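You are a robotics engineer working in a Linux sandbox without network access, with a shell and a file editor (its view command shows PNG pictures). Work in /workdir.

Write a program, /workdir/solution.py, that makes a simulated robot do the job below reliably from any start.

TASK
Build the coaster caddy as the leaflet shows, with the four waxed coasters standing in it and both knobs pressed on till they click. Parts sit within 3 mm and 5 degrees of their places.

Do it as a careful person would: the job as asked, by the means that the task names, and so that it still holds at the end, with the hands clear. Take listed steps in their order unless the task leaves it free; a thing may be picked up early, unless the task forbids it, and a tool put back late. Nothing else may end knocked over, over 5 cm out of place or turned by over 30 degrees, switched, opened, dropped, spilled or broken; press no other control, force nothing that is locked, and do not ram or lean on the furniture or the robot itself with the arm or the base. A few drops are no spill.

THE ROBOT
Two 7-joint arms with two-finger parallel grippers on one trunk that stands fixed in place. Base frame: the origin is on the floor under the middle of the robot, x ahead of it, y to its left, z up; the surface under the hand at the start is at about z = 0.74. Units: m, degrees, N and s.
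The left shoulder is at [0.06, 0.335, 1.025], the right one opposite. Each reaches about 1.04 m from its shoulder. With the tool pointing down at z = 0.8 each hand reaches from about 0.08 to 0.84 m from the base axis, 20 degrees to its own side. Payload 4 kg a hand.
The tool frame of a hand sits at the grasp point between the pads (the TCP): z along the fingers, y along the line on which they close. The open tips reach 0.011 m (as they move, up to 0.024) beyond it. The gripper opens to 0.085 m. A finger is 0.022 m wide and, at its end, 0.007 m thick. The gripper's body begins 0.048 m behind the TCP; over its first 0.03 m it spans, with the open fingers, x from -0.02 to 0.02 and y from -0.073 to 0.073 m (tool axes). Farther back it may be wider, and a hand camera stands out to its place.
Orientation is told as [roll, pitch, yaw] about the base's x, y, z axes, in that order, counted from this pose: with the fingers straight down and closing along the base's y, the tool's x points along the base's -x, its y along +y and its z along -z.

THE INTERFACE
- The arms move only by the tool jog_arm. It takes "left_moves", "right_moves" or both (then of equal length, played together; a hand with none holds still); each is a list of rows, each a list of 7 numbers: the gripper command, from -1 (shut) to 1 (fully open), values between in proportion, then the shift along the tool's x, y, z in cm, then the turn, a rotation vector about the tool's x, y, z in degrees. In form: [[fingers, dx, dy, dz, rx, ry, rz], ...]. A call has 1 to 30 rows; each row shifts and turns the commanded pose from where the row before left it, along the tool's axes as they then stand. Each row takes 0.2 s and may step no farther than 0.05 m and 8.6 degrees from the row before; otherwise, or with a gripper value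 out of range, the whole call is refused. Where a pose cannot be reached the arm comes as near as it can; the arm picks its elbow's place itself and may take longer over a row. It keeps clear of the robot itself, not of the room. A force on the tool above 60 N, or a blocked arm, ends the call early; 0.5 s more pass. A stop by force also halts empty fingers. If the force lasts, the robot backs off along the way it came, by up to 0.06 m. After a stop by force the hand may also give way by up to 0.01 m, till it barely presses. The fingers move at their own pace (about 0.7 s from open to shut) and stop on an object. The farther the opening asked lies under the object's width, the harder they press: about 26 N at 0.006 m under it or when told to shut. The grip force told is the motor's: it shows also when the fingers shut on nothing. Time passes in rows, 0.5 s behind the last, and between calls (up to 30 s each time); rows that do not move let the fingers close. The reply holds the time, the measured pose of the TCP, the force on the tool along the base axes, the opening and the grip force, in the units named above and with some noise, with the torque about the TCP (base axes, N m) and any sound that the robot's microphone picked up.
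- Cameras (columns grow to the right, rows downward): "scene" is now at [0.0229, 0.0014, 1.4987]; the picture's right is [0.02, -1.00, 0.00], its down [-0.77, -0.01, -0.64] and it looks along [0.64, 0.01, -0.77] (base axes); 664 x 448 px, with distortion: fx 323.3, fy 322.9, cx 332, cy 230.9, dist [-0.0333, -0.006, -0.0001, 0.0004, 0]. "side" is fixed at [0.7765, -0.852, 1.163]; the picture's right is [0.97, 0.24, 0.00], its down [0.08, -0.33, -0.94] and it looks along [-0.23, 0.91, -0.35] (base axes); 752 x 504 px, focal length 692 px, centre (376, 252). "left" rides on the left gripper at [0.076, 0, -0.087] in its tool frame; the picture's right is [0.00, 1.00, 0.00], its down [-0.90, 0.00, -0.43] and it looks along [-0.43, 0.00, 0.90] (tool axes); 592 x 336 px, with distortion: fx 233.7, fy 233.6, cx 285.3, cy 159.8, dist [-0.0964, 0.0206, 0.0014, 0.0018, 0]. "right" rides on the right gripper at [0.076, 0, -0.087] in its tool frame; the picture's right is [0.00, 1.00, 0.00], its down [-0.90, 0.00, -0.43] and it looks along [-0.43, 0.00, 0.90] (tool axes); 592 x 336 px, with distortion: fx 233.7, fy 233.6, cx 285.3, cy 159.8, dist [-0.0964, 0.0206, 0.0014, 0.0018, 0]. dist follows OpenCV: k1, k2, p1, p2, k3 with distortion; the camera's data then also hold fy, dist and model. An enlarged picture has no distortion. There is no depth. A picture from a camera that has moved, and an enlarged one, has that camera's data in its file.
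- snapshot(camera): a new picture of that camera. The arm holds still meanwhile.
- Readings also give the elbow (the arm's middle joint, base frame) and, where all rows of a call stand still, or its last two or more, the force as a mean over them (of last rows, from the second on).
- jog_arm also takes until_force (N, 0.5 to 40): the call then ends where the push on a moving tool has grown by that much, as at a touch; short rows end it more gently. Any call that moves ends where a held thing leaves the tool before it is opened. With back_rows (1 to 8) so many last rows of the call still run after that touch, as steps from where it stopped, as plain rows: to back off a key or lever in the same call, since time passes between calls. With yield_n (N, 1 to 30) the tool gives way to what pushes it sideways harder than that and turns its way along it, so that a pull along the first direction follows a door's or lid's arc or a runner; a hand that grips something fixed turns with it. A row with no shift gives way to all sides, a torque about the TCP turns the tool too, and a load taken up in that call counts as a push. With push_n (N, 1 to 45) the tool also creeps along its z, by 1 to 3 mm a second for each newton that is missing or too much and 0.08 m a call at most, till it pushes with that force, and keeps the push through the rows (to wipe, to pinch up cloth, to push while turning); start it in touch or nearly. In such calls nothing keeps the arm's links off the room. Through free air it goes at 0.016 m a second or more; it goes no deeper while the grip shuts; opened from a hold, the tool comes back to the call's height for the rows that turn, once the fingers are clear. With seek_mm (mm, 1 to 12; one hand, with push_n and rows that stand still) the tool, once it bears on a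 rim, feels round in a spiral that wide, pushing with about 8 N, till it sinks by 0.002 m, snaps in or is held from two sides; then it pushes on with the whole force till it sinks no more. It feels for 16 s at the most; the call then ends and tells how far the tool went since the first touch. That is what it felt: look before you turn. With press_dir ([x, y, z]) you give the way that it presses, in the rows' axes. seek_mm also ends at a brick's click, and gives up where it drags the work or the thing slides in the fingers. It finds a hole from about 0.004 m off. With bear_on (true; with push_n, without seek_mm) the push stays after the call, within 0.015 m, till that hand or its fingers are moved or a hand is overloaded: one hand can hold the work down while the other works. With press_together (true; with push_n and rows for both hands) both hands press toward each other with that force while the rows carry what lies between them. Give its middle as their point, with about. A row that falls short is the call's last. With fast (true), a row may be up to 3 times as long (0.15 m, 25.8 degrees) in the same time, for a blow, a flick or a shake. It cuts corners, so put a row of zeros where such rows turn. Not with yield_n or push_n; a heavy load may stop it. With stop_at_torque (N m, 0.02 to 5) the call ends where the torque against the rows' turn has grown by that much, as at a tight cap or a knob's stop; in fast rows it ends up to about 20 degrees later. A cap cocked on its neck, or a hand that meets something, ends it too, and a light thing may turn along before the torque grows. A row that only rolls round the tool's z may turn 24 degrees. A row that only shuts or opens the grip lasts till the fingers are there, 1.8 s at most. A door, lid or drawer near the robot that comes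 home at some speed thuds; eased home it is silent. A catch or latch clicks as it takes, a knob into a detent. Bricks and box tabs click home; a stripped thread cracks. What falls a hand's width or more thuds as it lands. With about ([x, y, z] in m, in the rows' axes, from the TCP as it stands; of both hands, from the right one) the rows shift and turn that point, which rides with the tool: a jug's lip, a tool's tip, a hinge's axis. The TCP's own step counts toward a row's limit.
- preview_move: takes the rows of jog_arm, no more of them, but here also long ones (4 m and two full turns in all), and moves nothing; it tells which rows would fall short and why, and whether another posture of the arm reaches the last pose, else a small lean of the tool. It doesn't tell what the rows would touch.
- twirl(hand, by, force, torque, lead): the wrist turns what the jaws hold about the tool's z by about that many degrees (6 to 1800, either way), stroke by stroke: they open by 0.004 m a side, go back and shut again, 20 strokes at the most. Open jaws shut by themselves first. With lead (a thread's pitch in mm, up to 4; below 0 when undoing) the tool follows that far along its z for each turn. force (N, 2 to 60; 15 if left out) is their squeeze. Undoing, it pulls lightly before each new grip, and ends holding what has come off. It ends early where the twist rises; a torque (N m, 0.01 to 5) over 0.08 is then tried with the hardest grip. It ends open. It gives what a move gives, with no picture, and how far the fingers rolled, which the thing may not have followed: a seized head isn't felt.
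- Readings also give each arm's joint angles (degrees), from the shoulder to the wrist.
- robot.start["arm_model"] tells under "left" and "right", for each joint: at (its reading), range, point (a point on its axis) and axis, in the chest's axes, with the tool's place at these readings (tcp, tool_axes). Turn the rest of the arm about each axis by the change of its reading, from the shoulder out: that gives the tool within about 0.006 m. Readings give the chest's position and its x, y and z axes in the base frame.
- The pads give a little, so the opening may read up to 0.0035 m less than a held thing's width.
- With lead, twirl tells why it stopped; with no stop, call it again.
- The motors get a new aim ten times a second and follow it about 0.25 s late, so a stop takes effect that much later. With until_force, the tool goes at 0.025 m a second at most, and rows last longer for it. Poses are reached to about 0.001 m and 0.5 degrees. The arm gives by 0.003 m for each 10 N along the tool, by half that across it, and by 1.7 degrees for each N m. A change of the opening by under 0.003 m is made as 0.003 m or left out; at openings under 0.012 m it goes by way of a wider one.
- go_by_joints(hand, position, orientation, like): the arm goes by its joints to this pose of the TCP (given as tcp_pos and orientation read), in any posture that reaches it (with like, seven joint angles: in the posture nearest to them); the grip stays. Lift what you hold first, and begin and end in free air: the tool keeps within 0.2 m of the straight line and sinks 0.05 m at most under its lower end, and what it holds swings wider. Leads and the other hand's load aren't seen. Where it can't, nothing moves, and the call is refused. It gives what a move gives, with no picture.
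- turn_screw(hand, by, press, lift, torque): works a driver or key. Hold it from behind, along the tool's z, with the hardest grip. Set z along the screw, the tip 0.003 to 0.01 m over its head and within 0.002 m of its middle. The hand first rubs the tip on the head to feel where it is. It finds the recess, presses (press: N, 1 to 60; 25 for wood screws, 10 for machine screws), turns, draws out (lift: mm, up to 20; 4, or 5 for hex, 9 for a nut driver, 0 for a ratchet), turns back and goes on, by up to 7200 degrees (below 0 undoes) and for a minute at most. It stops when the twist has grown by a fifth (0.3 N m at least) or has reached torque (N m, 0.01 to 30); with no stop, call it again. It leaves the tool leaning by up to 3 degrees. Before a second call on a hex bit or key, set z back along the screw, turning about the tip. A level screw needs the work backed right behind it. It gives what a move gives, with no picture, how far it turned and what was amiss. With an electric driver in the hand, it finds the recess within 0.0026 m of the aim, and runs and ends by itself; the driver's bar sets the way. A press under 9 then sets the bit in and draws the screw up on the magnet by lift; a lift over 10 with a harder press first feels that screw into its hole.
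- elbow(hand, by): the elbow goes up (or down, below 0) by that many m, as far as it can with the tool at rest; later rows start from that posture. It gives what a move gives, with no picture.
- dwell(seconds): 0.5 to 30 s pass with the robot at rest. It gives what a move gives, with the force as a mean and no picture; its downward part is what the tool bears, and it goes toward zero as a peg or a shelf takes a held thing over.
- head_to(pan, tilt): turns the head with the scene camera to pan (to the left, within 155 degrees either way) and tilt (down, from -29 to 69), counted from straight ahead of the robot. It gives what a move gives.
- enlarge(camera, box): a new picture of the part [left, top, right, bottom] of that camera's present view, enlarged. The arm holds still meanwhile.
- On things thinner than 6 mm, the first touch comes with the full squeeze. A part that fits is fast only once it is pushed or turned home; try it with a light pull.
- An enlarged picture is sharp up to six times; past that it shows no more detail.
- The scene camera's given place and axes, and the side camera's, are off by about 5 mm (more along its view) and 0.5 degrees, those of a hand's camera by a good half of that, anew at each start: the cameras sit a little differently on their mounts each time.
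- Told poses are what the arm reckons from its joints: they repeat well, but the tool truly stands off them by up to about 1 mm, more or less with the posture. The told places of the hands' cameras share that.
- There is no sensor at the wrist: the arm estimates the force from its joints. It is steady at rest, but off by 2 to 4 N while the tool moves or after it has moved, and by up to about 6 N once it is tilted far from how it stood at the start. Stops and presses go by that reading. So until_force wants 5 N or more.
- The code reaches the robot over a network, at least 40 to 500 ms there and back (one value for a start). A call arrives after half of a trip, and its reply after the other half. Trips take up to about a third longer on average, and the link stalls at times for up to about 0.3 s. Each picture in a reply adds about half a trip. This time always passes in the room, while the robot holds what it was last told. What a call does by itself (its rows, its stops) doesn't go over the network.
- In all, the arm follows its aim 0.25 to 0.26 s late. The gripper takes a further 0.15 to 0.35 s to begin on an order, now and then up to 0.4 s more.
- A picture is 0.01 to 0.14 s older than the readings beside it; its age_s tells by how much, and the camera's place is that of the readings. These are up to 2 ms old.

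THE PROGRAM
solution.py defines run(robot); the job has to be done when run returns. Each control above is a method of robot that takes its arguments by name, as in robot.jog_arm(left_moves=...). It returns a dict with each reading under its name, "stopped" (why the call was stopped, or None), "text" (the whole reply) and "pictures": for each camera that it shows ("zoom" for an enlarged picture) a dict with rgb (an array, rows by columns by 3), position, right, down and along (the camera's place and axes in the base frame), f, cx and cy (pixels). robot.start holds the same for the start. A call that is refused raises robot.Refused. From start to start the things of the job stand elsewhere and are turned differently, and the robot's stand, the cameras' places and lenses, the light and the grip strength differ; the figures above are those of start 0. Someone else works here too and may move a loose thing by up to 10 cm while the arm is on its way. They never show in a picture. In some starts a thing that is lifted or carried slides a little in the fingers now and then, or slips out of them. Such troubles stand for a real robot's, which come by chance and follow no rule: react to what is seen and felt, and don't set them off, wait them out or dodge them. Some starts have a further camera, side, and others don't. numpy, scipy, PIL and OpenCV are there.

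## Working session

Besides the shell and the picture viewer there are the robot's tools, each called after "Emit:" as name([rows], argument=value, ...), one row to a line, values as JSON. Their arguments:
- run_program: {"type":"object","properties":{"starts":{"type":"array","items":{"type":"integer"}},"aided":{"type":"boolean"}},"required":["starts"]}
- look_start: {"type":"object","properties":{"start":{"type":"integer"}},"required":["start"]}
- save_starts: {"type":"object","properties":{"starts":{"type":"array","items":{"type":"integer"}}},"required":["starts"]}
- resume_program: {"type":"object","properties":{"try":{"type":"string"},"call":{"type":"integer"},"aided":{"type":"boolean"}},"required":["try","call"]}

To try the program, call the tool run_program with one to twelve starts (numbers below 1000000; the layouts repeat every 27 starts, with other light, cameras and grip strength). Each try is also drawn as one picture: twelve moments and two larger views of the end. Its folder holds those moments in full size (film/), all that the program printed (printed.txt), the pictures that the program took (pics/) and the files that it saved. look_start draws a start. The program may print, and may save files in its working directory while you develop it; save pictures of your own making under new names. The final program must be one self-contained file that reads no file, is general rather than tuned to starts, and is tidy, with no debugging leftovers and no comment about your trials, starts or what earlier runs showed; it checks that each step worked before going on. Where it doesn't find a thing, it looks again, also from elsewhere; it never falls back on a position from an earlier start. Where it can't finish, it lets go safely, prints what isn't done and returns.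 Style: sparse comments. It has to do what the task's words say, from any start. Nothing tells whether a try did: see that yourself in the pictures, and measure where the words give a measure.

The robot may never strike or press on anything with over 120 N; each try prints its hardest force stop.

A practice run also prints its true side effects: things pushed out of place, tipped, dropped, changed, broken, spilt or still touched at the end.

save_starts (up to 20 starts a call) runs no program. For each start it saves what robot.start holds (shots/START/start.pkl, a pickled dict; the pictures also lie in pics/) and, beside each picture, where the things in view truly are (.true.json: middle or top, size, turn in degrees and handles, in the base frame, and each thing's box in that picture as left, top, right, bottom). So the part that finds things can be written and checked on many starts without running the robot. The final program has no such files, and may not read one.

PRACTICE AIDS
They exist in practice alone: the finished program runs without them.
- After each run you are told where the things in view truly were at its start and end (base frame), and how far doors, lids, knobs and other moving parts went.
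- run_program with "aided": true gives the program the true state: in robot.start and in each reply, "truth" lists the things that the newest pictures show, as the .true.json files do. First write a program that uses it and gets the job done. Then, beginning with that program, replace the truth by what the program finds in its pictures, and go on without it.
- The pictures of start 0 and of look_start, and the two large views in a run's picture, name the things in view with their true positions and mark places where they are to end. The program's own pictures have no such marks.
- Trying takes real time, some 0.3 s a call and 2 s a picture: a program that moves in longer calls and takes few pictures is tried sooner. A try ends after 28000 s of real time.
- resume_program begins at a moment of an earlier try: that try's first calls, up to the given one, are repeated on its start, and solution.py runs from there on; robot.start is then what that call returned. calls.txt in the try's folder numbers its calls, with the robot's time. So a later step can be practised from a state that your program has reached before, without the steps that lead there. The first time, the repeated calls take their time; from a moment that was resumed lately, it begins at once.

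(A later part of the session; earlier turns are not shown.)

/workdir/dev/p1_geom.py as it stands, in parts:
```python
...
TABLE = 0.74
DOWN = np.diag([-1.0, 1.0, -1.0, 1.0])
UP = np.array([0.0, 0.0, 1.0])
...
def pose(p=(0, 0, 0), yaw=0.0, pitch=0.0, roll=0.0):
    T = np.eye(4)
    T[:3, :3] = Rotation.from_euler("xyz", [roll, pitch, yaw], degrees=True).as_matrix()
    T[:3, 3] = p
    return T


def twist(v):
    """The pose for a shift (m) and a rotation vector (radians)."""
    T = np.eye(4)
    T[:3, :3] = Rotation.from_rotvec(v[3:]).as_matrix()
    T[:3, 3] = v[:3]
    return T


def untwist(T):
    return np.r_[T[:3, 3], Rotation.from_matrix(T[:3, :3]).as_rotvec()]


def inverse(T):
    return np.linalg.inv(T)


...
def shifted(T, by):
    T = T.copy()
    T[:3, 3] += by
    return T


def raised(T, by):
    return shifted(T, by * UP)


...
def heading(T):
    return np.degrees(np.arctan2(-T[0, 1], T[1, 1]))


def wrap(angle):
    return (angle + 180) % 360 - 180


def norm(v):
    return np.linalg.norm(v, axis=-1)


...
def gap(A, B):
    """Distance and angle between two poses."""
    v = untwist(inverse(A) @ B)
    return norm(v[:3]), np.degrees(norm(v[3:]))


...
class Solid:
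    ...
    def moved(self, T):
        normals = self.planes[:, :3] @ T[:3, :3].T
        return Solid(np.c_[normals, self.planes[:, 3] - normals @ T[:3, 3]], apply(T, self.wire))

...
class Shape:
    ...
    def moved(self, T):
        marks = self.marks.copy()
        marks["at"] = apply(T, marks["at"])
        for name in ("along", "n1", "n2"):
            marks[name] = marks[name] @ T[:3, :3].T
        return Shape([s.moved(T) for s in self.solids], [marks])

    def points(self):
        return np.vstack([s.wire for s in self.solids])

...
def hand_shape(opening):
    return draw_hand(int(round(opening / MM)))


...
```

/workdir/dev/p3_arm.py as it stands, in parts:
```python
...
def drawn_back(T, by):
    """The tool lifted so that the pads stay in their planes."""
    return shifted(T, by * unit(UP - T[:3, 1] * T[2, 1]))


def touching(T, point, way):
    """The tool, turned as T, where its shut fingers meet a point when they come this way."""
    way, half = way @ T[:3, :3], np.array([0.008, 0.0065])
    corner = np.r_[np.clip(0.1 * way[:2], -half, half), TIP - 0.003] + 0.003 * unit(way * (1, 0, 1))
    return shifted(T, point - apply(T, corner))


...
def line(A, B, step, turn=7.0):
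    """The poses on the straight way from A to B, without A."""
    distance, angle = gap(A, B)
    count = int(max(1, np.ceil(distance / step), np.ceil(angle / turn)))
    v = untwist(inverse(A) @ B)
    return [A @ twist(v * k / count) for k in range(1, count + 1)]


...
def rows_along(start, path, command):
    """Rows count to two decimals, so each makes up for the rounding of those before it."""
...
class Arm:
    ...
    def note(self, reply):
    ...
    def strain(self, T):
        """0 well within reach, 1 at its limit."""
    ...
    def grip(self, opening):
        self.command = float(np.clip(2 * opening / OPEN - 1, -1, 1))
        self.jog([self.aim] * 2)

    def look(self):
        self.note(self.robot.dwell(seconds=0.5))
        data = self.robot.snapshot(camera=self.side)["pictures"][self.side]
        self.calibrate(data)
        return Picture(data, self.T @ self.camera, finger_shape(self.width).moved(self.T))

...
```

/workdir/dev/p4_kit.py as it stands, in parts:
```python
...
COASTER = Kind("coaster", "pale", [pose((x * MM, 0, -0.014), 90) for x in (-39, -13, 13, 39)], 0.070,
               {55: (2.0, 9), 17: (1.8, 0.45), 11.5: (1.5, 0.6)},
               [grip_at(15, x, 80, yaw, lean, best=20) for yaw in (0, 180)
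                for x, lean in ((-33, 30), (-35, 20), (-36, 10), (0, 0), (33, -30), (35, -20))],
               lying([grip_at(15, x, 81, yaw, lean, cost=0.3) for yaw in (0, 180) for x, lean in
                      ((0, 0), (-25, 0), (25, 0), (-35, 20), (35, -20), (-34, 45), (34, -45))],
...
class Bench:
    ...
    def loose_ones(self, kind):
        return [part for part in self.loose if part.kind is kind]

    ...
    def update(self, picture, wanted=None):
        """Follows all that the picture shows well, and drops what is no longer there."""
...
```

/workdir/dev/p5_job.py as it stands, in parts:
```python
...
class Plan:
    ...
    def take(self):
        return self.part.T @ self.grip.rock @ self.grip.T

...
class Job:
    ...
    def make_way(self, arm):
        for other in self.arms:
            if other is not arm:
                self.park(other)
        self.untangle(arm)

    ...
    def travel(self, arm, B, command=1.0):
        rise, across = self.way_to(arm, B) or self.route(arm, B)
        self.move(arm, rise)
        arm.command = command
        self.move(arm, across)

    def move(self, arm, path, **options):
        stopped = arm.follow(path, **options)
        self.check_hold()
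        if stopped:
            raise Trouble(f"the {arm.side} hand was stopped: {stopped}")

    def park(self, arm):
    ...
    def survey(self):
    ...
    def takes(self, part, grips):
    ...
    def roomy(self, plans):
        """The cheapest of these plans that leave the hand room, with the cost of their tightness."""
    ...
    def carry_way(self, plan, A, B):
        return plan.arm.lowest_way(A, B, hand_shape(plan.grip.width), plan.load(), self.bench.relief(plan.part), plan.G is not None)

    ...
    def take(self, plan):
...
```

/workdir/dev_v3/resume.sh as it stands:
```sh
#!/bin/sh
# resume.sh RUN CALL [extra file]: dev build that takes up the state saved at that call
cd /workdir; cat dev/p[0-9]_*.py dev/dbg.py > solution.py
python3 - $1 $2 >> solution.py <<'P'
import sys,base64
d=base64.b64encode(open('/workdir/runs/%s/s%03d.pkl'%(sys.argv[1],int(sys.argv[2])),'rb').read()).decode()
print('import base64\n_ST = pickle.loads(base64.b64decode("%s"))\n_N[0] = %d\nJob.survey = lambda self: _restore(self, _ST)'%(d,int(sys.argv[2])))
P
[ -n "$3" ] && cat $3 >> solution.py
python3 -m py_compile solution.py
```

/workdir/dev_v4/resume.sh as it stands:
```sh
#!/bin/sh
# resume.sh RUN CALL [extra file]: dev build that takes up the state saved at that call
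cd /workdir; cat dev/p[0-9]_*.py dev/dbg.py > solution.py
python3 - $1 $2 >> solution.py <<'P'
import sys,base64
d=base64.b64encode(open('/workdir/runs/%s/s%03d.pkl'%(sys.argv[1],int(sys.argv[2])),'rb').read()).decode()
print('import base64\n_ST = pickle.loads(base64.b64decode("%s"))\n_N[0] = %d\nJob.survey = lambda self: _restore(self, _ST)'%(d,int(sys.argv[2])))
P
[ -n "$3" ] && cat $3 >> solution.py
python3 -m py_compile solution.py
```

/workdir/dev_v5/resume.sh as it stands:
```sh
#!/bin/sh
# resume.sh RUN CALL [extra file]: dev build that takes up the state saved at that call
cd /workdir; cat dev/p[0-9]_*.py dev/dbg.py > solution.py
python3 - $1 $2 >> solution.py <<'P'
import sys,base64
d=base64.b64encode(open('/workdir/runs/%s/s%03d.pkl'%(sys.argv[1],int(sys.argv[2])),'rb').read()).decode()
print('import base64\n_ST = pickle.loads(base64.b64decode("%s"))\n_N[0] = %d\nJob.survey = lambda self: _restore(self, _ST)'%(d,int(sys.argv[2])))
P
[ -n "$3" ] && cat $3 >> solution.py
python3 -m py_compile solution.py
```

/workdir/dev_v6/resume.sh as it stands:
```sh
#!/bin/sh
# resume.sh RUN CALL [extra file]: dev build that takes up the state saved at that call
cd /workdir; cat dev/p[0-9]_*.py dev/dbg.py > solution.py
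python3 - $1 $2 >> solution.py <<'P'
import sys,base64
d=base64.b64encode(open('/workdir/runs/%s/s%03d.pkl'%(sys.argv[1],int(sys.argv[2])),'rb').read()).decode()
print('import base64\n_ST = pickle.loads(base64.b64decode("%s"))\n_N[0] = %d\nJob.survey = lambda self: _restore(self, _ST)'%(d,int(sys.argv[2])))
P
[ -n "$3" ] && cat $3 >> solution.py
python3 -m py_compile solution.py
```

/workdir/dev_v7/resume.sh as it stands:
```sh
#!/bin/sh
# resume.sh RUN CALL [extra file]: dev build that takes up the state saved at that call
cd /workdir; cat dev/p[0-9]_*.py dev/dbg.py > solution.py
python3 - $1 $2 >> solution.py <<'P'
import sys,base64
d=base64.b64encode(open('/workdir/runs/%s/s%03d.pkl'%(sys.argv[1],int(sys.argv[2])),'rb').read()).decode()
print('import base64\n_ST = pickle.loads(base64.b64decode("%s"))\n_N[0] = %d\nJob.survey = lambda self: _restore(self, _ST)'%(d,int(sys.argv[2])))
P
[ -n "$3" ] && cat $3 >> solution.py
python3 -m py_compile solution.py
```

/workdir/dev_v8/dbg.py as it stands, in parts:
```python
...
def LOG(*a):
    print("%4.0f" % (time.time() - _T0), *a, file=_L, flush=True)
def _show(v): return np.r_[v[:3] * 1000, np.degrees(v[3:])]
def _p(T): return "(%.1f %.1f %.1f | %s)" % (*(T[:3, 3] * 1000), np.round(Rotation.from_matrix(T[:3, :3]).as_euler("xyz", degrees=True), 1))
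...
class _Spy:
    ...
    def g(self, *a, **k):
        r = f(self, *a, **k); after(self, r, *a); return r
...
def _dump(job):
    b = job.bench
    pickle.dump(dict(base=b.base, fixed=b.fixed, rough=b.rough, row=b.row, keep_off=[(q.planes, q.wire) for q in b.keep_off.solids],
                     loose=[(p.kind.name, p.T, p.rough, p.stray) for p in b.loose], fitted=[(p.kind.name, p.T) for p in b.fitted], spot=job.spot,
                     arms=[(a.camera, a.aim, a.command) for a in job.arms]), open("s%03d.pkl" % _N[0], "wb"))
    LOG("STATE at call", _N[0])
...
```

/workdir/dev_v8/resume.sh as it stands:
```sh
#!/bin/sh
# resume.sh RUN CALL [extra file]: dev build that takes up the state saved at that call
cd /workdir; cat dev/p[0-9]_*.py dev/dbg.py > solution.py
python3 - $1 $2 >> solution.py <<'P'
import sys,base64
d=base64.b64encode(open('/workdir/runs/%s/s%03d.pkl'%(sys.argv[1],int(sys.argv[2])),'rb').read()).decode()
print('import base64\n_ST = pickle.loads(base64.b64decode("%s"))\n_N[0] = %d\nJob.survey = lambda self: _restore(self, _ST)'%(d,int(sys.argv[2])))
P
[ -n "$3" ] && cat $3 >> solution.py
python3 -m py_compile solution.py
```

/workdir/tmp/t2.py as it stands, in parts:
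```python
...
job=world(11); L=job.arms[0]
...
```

```bash
cd /workdir; cat > tmp/e11.py <<'E'

def build(job):
    job.survey()
    part = min(job.bench.loose_ones(COASTER), key=lambda p: gap(p.T, job.bench.base)[0])
    plan = job.roomy(job.takes(part, [g for g in COASTER.grips if abs(g.T[0, 3]) < 0.001]))[0]
    job.make_way(plan.arm); job.travel(plan.arm, drawn_back(plan.take(), 0.06))
    job.bench.update(plan.arm.look(), part)
    job.take(plan)
    arm = plan.arm
    Ts = [pose((0.43, -0.22, TABLE + 0.003), yaw) @ inverse(plan.G) for yaw in (90, 270)]
    T = min(Ts, key=arm.strain)
    job.move(arm, job.carry_way(plan, arm.aim, T)[0] + [])
    job.move(arm, line(arm.aim, T, 0.004))
    foot = pose((0.4225, -0.22, TABLE + 0.003))
    job.move(arm, line(arm.aim, foot @ pose(pitch=-20) @ inverse(foot) @ T, 0.005))
    job.holding = None
    arm.grip(0.085)
    job.move(arm, line(arm.aim, raised(arm.aim, 0.06), 0.01))
    job.park(arm)
    job.robot.snapshot(camera="scene")
    LOG([t for t in job.robot.truth if "waxed" in t["name"]])
    _dump(job)
Job.build = build
Job.finish = lambda s: None
E
dev/resume.sh 050_start92 90 tmp/e11.py
```

```text
(no output)
```

Emit:
resume_program(try="050_start92", call=90, aided=true)

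```text
start 92: the program crashed; ended at 158 s after 0 calls; force stops 0; side effects: none; picture: runs/052_start92/film.png
truly, at the start (base frame, m): caddy base middle [0.532, 0.032, 0.75], turned -90.0 degrees; waxed coaster middle [0.535, 0.299, 0.792], turned 0.0 degrees; waxed coaster middle [0.535, 0.253, 0.792], turned 0.0 degrees; waxed coaster middle [0.535, 0.207, 0.792], turned 0.0 degrees; waxed coaster middle [0.535, 0.161, 0.792], turned 0.0 degrees; caddy end piece middle [0.535, -0.173, 0.83], turned -90.0 degrees; caddy rail middle [0.372, 0.139, 0.751], turned -92.0 degrees; caddy end piece middle [0.535, -0.237, 0.83], turned -90.0 degrees; caddy rail middle [0.422, 0.196, 0.751], turned -85.0 degrees; caddy handle bar middle [0.393, -0.072, 0.746], turned -61.0 degrees; caddy knob middle [0.51, -0.307, 0.751], turned 37.0 degrees; caddy knob middle [0.515, -0.106, 0.751], turned -90.0 degrees; coaster caddy leaflet middle [0.72, -0.013, 0.873], turned -89.0 degrees; red hose plug middle [0.495, -0.378, 0.747], turned -90.0 degrees; red hose plug middle [0.495, -0.432, 0.747], turned -90.0 degrees
truly, at the end (base frame, m): caddy base middle [0.532, 0.032, 0.75], turned -90.0 degrees; waxed coaster middle [0.535, 0.299, 0.792], turned 0.0 degrees; waxed coaster middle [0.535, 0.253, 0.792], turned 0.0 degrees; waxed coaster middle [0.535, 0.207, 0.792], turned 0.0 degrees; waxed coaster middle [0.535, 0.161, 0.792], turned 0.0 degrees; caddy end piece middle [0.533, 0.098, 0.831], turned -90.0 degrees; caddy rail middle [0.388, 0.11, 0.745], turned -93.0 degrees; caddy end piece middle [0.532, -0.035, 0.831], turned -90.0 degrees; caddy rail middle [0.422, 0.196, 0.751], turned -85.0 degrees; caddy handle bar middle [0.393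, -0.072, 0.746], turned -61.0 degrees; caddy knob middle [0.51, -0.307, 0.751], turned 37.0 degrees; caddy knob middle [0.515, -0.106, 0.751], turned -90.0 degrees; coaster caddy leaflet middle [0.72, -0.013, 0.873], turned -89.0 degrees
Traceback (most recent call last):
  File "solution.py", line 2317, in run
    _run(spy)
    ~~~~^^^^^
  File "solution.py", line 2180, in run
    job.build()
    ~~~~~~~~~^^
  File "solution.py", line 2331, in build
    plan = job.roomy(job.takes(part, [g for g in COASTER.grips if abs(g.T[0, 3]) < 0.001]))[0]
           ~~~~~~~~~~~~~~~~~~~~~~~~~~~~~~~~~~~~~~~~~~~~~~~~~~~~~~~~~~~~~~~~~~~~~~~~~~~~~~~~^^^
IndexError: list index out of range
```

```bash
cd /workdir; sed -i 's/\[g for g in COASTER.grips if abs(g.T\[0, 3\]) < 0.001\]/COASTER.grips/; s/part = min(job.bench.loose_ones(COASTER)/part = max(job.bench.loose_ones(COASTER)/' tmp/e11.py; dev/resume.sh 050_start92 90 tmp/e11.py
```

```text
(no output)
```

Emit:
resume_program(try="050_start92", call=90, aided=true)

```text
start 92: the program ran to its end; ended at 207 s after 25 calls; force stops 0; side effects: none; picture: runs/053_start92/film.png
truly, at the start (base frame, m): caddy base middle [0.532, 0.032, 0.75], turned -90.0 degrees; waxed coaster middle [0.535, 0.299, 0.792], turned 0.0 degrees; waxed coaster middle [0.535, 0.253, 0.792], turned 0.0 degrees; waxed coaster middle [0.535, 0.207, 0.792], turned 0.0 degrees; waxed coaster middle [0.535, 0.161, 0.792], turned 0.0 degrees; caddy end piece middle [0.535, -0.173, 0.83], turned -90.0 degrees; caddy rail middle [0.372, 0.139, 0.751], turned -92.0 degrees; caddy end piece middle [0.535, -0.237, 0.83], turned -90.0 degrees; caddy rail middle [0.422, 0.196, 0.751], turned -85.0 degrees; caddy handle bar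 middle [0.393, -0.072, 0.746], turned -61.0 degrees; caddy knob middle [0.51, -0.307, 0.751], turned 37.0 degrees; caddy knob middle [0.515, -0.106, 0.751], turned -90.0 degrees; coaster caddy leaflet middle [0.72, -0.013, 0.873], turned -89.0 degrees; red hose plug middle [0.495, -0.378, 0.747], turned -90.0 degrees; red hose plug middle [0.495, -0.432, 0.747], turned -90.0 degrees
truly, at the end (base frame, m): caddy base middle [0.532, 0.032, 0.75], turned -90.0 degrees; waxed coaster middle [0.392, -0.217, 0.747], turned 88.0 degrees; waxed coaster middle [0.535, 0.253, 0.792], turned 0.0 degrees; waxed coaster middle [0.535, 0.207, 0.792], turned 0.0 degrees; waxed coaster middle [0.535, 0.161, 0.792], turned 0.0 degrees; caddy end piece middle [0.533, 0.098, 0.831], turned -90.0 degrees; caddy rail middle [0.388, 0.11, 0.745], turned -93.0 degrees; caddy end piece middle [0.532, -0.035, 0.831], turned -90.0 degrees; caddy rail middle [0.422, 0.196, 0.751], turned -85.0 degrees; caddy handle bar middle [0.393, -0.072, 0.746], turned -61.0 degrees; caddy knob middle [0.51, -0.307, 0.751], turned 37.0 degrees; caddy knob middle [0.515, -0.106, 0.751], turned -90.0 degrees
```

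```bash
cd /workdir; tail -3 runs/053_start92/calls.txt; grep -n "STATE" runs/053_start92/log.txt; cat > tmp/e12.py <<'E'

def both(job, paths, **options):
    for first in range(0, len(paths[0]), 28):
        rows = {arm.side + "_moves": rows_along(arm.aim, path[first:first + 28], arm.command) for arm, path in zip(job.arms, paths)}
        r = job.robot.jog_arm(**rows, **options)
        for arm, path in zip(job.arms, paths):
            arm.note(r); arm.aim = arm.T if r["stopped"] or "push_n" in options else path[first:first + 28][-1]
        LOG("   right", r["right_tcp_pos"], r["right_orientation"], r["right_force"], "lag", [_show(untwist(inverse(arm.aim) @ arm.T))[:3] for arm in job.arms])
def truth_of(job, name, near):
    r = job.robot.snapshot(camera="scene")
    ts = [t for t in r["truth"] if name in t["name"]]
    t = min(ts, key=lambda t: norm(np.array(t["centre"]) - near))
    LOG("TRUTH", t["centre"], t["yaw"], t["tilt"], t["foot_top_z"])
    return t
def build(job):
    job.survey()
    t = truth_of(job, "waxed", np.array([0.39, -0.217, 0.747]))
    F = pose((*t["centre"][:2], TABLE + 0.0075), wrap(2 * (t["yaw"] - 90)) / 2 + 90)
    mid, ax, up = F[:3, 3], F[:3, 0], F[:3, 1]
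    c = mid + up * 0.039
    Ts = []
    for arm in job.arms:
        R = pose(yaw=heading(F) + (180 if arm.sign > 0 else 0)) @ pose(pitch=-14) @ pose(yaw=_SKEW * arm.sign) @ DOWN
        Ts.append(touching(R, c + ax * 0.0475 * arm.sign, -ax * arm.sign))
        LOG("pose", _p(Ts[-1] @ DOWN), arm.strain(Ts[-1]), "low", hand_shape(0).moved(Ts[-1]).points()[:, 2].min())
    out = [ax * 0.008 * arm.sign for arm in job.arms]
    for arm, T, o in zip(job.arms, Ts, out):
        job.travel(arm, shifted(T, 2 * o + 0.05 * UP), -1.0)
    both(job, [[arm.aim @ twist(untwist(inverse(arm.aim) @ shifted(T, o)) * k / 14) for k in range(1, 15)] for arm, T, o in zip(job.arms, Ts, out)])
    both(job, [[shifted(T, o * s) for s in np.linspace(1, -_BITE / 8, 10)] for T, o in zip(Ts, out)])
    truth_of(job, "waxed", mid)
    R = 0.0865
    base = [arm.aim for arm in job.arms]
    for a0, a1 in ((0, 20), (20, 45), (45, 70), (70, 90)):
        both(job, [[shifted(T, R * (np.sin(a) * UP - (1 - np.cos(a)) * up) + 0.002 * UP) for a in np.radians(np.linspace(a0, a1, 8))] for T in base])
        truth_of(job, "waxed", mid)
    for k in range(4):
        both(job, [[shifted(arm.aim, o * s) for s in np.linspace(0, 0.1, 4)] for arm, o in zip(job.arms, out)])
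        truth_of(job, "waxed", mid)
    job.robot.snapshot(camera="left")
Job.build = build
Job.finish = lambda s: None
E
(cat tmp/e12.py; echo '_SKEW, _BITE = 20, 3.5') > tmp/e12r.py; dev/resume.sh 053_start92 115 tmp/e12r.py
```

```text
113 206.2 s snapshot
114 206.5 s snapshot
115 206.7 s snapshot
25:  63 STATE at call 112Traceback (most recent call last):
  File "<stdin>", line 2, in <module>
FileNotFoundError: [Errno 2] No such file or directory: '/workdir/runs/053_start92/s115.pkl'
```

```bash
cd /workdir; cat runs/053_start92/calls.txt | tail -8; wc -l runs/053_start92/calls.txt; dev/resume.sh 053_start92 112 tmp/e12r.py
```

```text
108 196.3 s preview_move
109 197.2 s jog_arm
110 204.0 s jog_arm
111 205.8 s jog_arm
112 206.0 s snapshot
113 206.2 s snapshot
114 206.5 s snapshot
115 206.7 s snapshot
115 runs/053_start92/calls.txt
```

Emit:
resume_program(try="053_start92", call=112, aided=true)

```text
start 92: the program ran to its end; ended at 247 s after 31 calls; force stops 0; side effects: caddy coaster0 is still touched; picture: runs/054_start92/film.png
truly, at the start (base frame, m): caddy base middle [0.532, 0.032, 0.75], turned -90.0 degrees; waxed coaster middle [0.535, 0.299, 0.792], turned 0.0 degrees; waxed coaster middle [0.535, 0.253, 0.792], turned 0.0 degrees; waxed coaster middle [0.535, 0.207, 0.792], turned 0.0 degrees; waxed coaster middle [0.535, 0.161, 0.792], turned 0.0 degrees; caddy end piece middle [0.535, -0.173, 0.83], turned -90.0 degrees; caddy rail middle [0.372, 0.139, 0.751], turned -92.0 degrees; caddy end piece middle [0.535, -0.237, 0.83], turned -90.0 degrees; caddy rail middle [0.422, 0.196, 0.751], turned -85.0 degrees; caddy handle bar middle [0.393, -0.072, 0.746], turned -61.0 degrees; caddy knob middle [0.51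, -0.307, 0.751], turned 37.0 degrees; caddy knob middle [0.515, -0.106, 0.751], turned -90.0 degrees; coaster caddy leaflet middle [0.72, -0.013, 0.873], turned -89.0 degrees; red hose plug middle [0.495, -0.378, 0.747], turned -90.0 degrees; red hose plug middle [0.495, -0.432, 0.747], turned -90.0 degrees
truly, at the end (base frame, m): caddy base middle [0.532, 0.032, 0.75], turned -90.0 degrees; waxed coaster middle [0.469, -0.219, 0.808], turned 88.0 degrees; waxed coaster middle [0.535, 0.253, 0.792], turned 0.0 degrees; waxed coaster middle [0.535, 0.207, 0.792], turned 0.0 degrees; waxed coaster middle [0.535, 0.161, 0.792], turned 0.0 degrees; caddy end piece middle [0.533, 0.098, 0.831], turned -90.0 degrees; caddy rail middle [0.388, 0.11, 0.745], turned -93.0 degrees; caddy end piece middle [0.532, -0.035, 0.831], turned -90.0 degrees; caddy rail middle [0.422, 0.196, 0.751], turned -85.0 degrees; caddy handle bar middle [0.393, -0.072, 0.746], turned -61.0 degrees; caddy knob middle [0.51, -0.307, 0.751], turned 37.0 degrees; caddy knob middle [0.515, -0.106, 0.751], turned -90.0 degrees; red hose plug middle [0.495, -0.378, 0.747], turned -90.0 degrees; red hose plug middle [0.495, -0.432, 0.747], turned -90.0 degrees; red trainer hose middle [0.403, -0.443, 0.744]; green hose plug middle [0.495, -0.49, 0.747], turned -90.0 degrees
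```

```bash
cd /workdir; cut -c1-250 runs/054_start92/log.txt | grep -v "snapshot\|FINAL\|preview"
```

```text
  59 TRUTH [0.392, -0.217, 0.747] 88.0 0 [0.74, 0.755]
  59 pose (357.7 -150.9 765.6 | [ -4.9 -13.1 -71.4]) 0.7961045536173543 low 0.7396203321893519
  59 pose (353.1 -280.5 765.6 | [  4.9 -13.1  67.4]) 0.654699901760183 low 0.7396203321893519
  61   #115 t208 l 1  [0.1297, 0.7494, 1.0813] [0.2, -0.2, 129.9] F [-0.2, 0.7, 0.3] w 0.0852 J [-67  16  19  82  -5  83 136]  
  67   #116 t214 l 27  [0.3332, -0.0381, 0.8524] [-0.7, -12.2, -89.1] F [-0.7, 1.6, 1.6] w 0.0 J [  47   29   -1  110  -15   33 -126]  
  68   #117 t216 l 3  [0.3583, -0.1336, 0.8236] [-5.0, -12.9, -71.3] F [-0.5, 1.7, 0.3] w 0.0 J [  55   40    5   95  -21   36 -144]  
  69   #119 t217 r 1  [0.1303, -0.7499, 1.0798] [-0.1, 0.0, -129.8] F [-0.2, 0.0, -0.3] w 0.0848 J [-44  20  53  83 -16  85 147]  
  75   #120 t222 r 24  [0.3533, -0.2977, 0.8244] [5.0, -12.7, 67.3] F [0.1, -1.8, 1.2] w 0.0 J [ 37  35  64 134 -59  54 -42]  
  79   #121 t226 l 14  [0.3582, -0.1432, 0.7655] [-5.0, -13.3, -71.5] F [-0.1, -0.5, 1.9] w 0.0 J [  54   47    3   96  -23   29 -141]  
  79    right [0.3534, -0.2896, 0.7663] [4.9, -12.8, 67.5] [0.8, 0.5, 0.9] lag [array([-0.33,  0.16,  0.17]), array([ 0.59, -0.83, -0.92])]
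  82   #122 t228 l 10  [0.3576, -0.1523, 0.7657] [-4.9, -13.0, -71.4] F [-1.9, 5.2, 2.3] w 0.0 J [  56   47    4   94  -23   30 -142]  
  82    right [0.3541, -0.2805, 0.7661] [4.7, -12.8, 67.3] [-1.1, -6.9, 3.2] lag [array([ 1.9 ,  0.67, -0.6 ]), array([ 2.68, -2.  , -1.31])]
  83 TRUTH [0.393, -0.217, 0.747] 88.0 0 [0.74, 0.755]
  86   #124 t231 l 8  [0.3626, -0.1522, 0.7959] [-4.9, -12.8, -71.5] F [-0.7, 5.4, -0.8] w 0.0 J [  56   44    5   92  -22   35 -144]  
  86    right [0.3589, -0.2805, 0.7964] [4.8, -12.8, 67.3] [-0.5, -5.5, -1.8] lag [array([2.54, 0.67, 0.68]), array([ 2.96, -1.65, -0.02])]
  87 TRUTH [0.398, -0.217, 0.777] 88.0 0 [0.769, 0.785]
  90   #126 t233 l 8  [0.3828, -0.1525, 0.8275] [-4.9, -12.8, -71.4] F [-0.6, 6.1, 0.0] w 0.0 J [  55   43    7   88  -21   41 -144]  
  90    right [0.3798, -0.2806, 0.8282] [4.7, -12.8, 67.3] [-0.2, -5.3, -1.0] lag [array([2.88, 0.88, 0.56]), array([ 2.08, -2.15, -0.08])]
  91 TRUTH [0.418, -0.218, 0.809] 89.0 1 [0.8, 0.817]
  94   #128 t236 l 8  [0.4152, -0.1536, 0.847] [-4.9, -12.7, -71.4] F [-1.6, 5.5, 0.5] w 0.0 J [  53   43    7   82  -20   46 -143]  
  94    right [0.4102, -0.2816, 0.8484] [4.8, -12.8, 67.3] [-0.6, -4.4, -1.2] lag [array([2.76, 1.73, 1.15]), array([ 2.4 , -1.03, -0.14])]
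  95 TRUTH [0.45, -0.219, 0.828] 88.0 2 [0.819, 0.837]
  97   #130 t238 l 8  [0.4444, -0.1548, 0.852] [-4.9, -12.8, -71.5] F [-2.1, 4.8, 1.0] w 0.0 J [  51   45    8   77  -20   50 -142]  
  97    right [0.4405, -0.2832, 0.8539] [4.7, -12.8, 67.3] [-2.3, -5.6, 0.0] lag [array([2.77, 1.34, 1.41]), array([ 2.57, -1.89, -0.55])]
  99 TRUTH [0.479, -0.22, 0.833] 88.0 2 [0.823, 0.843]
 100   #132 t240 l 4  [0.4445, -0.155, 0.8524] [-4.9, -12.8, -71.5] F [-2.1, 3.8, 1.1] w 0.0 J [  51   45    8   77  -20   50 -142]  
 100    right [0.4407, -0.2835, 0.854] [4.8, -12.9, 67.4] [-1.8, -4.9, 0.0] lag [array([1.73, 1.08, 1.26]), array([ 2.01, -1.92, -0.52])]
 102 TRUTH [0.479, -0.22, 0.833] 88.0 2 [0.824, 0.843]
 103   #134 t242 l 4  [0.4444, -0.1548, 0.8532] [-4.9, -13.0, -71.5] F [-0.7, 3.1, -0.6] w 0.0 J [  51   45    8   77  -20   50 -142]  
 103    right [0.4407, -0.2838, 0.8539] [4.8, -13.0, 67.4] [-0.6, -2.8, -0.2] lag [array([1.04, 0.71, 0.63]), array([ 1.58, -1.77, -0.31])]
 105 TRUTH [0.479, -0.22, 0.833] 88.0 2 [0.824, 0.843]
 106   #136 t244 l 4  [0.4441, -0.1546, 0.8532] [-4.9, -13.0, -71.5] F [-0.4, 2.8, -0.5] w 0.0 J [  51   45    8   77  -20   50 -142]  
 106    right [0.4407, -0.2837, 0.8539] [4.8, -13.0, 67.4] [-0.6, -2.8, -0.2] lag [array([0.58, 0.22, 0.78]), array([ 0.76, -1.47, -0.09])]
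 107 TRUTH [0.479, -0.22, 0.833] 89.0 2 [0.824, 0.843]
 109   #138 t245 l 4  [0.4443, -0.1542, 0.8542] [-5.0, -13.1, -71.4] F [-0.5, 1.9, -0.8] w 0.0 J [  51   45    8   78  -20   50 -141]  
 109    right [0.4407, -0.2841, 0.8538] [4.9, -13.1, 67.4] [-0.3, -2.3, -0.3] lag [array([-0.07,  0.19, -0.1 ]), array([ 0.41, -1.35,  0.1 ])]
 110 TRUTH [0.474, -0.219, 0.814] 88.0 32 [0.782, 0.847]
 114 end
```

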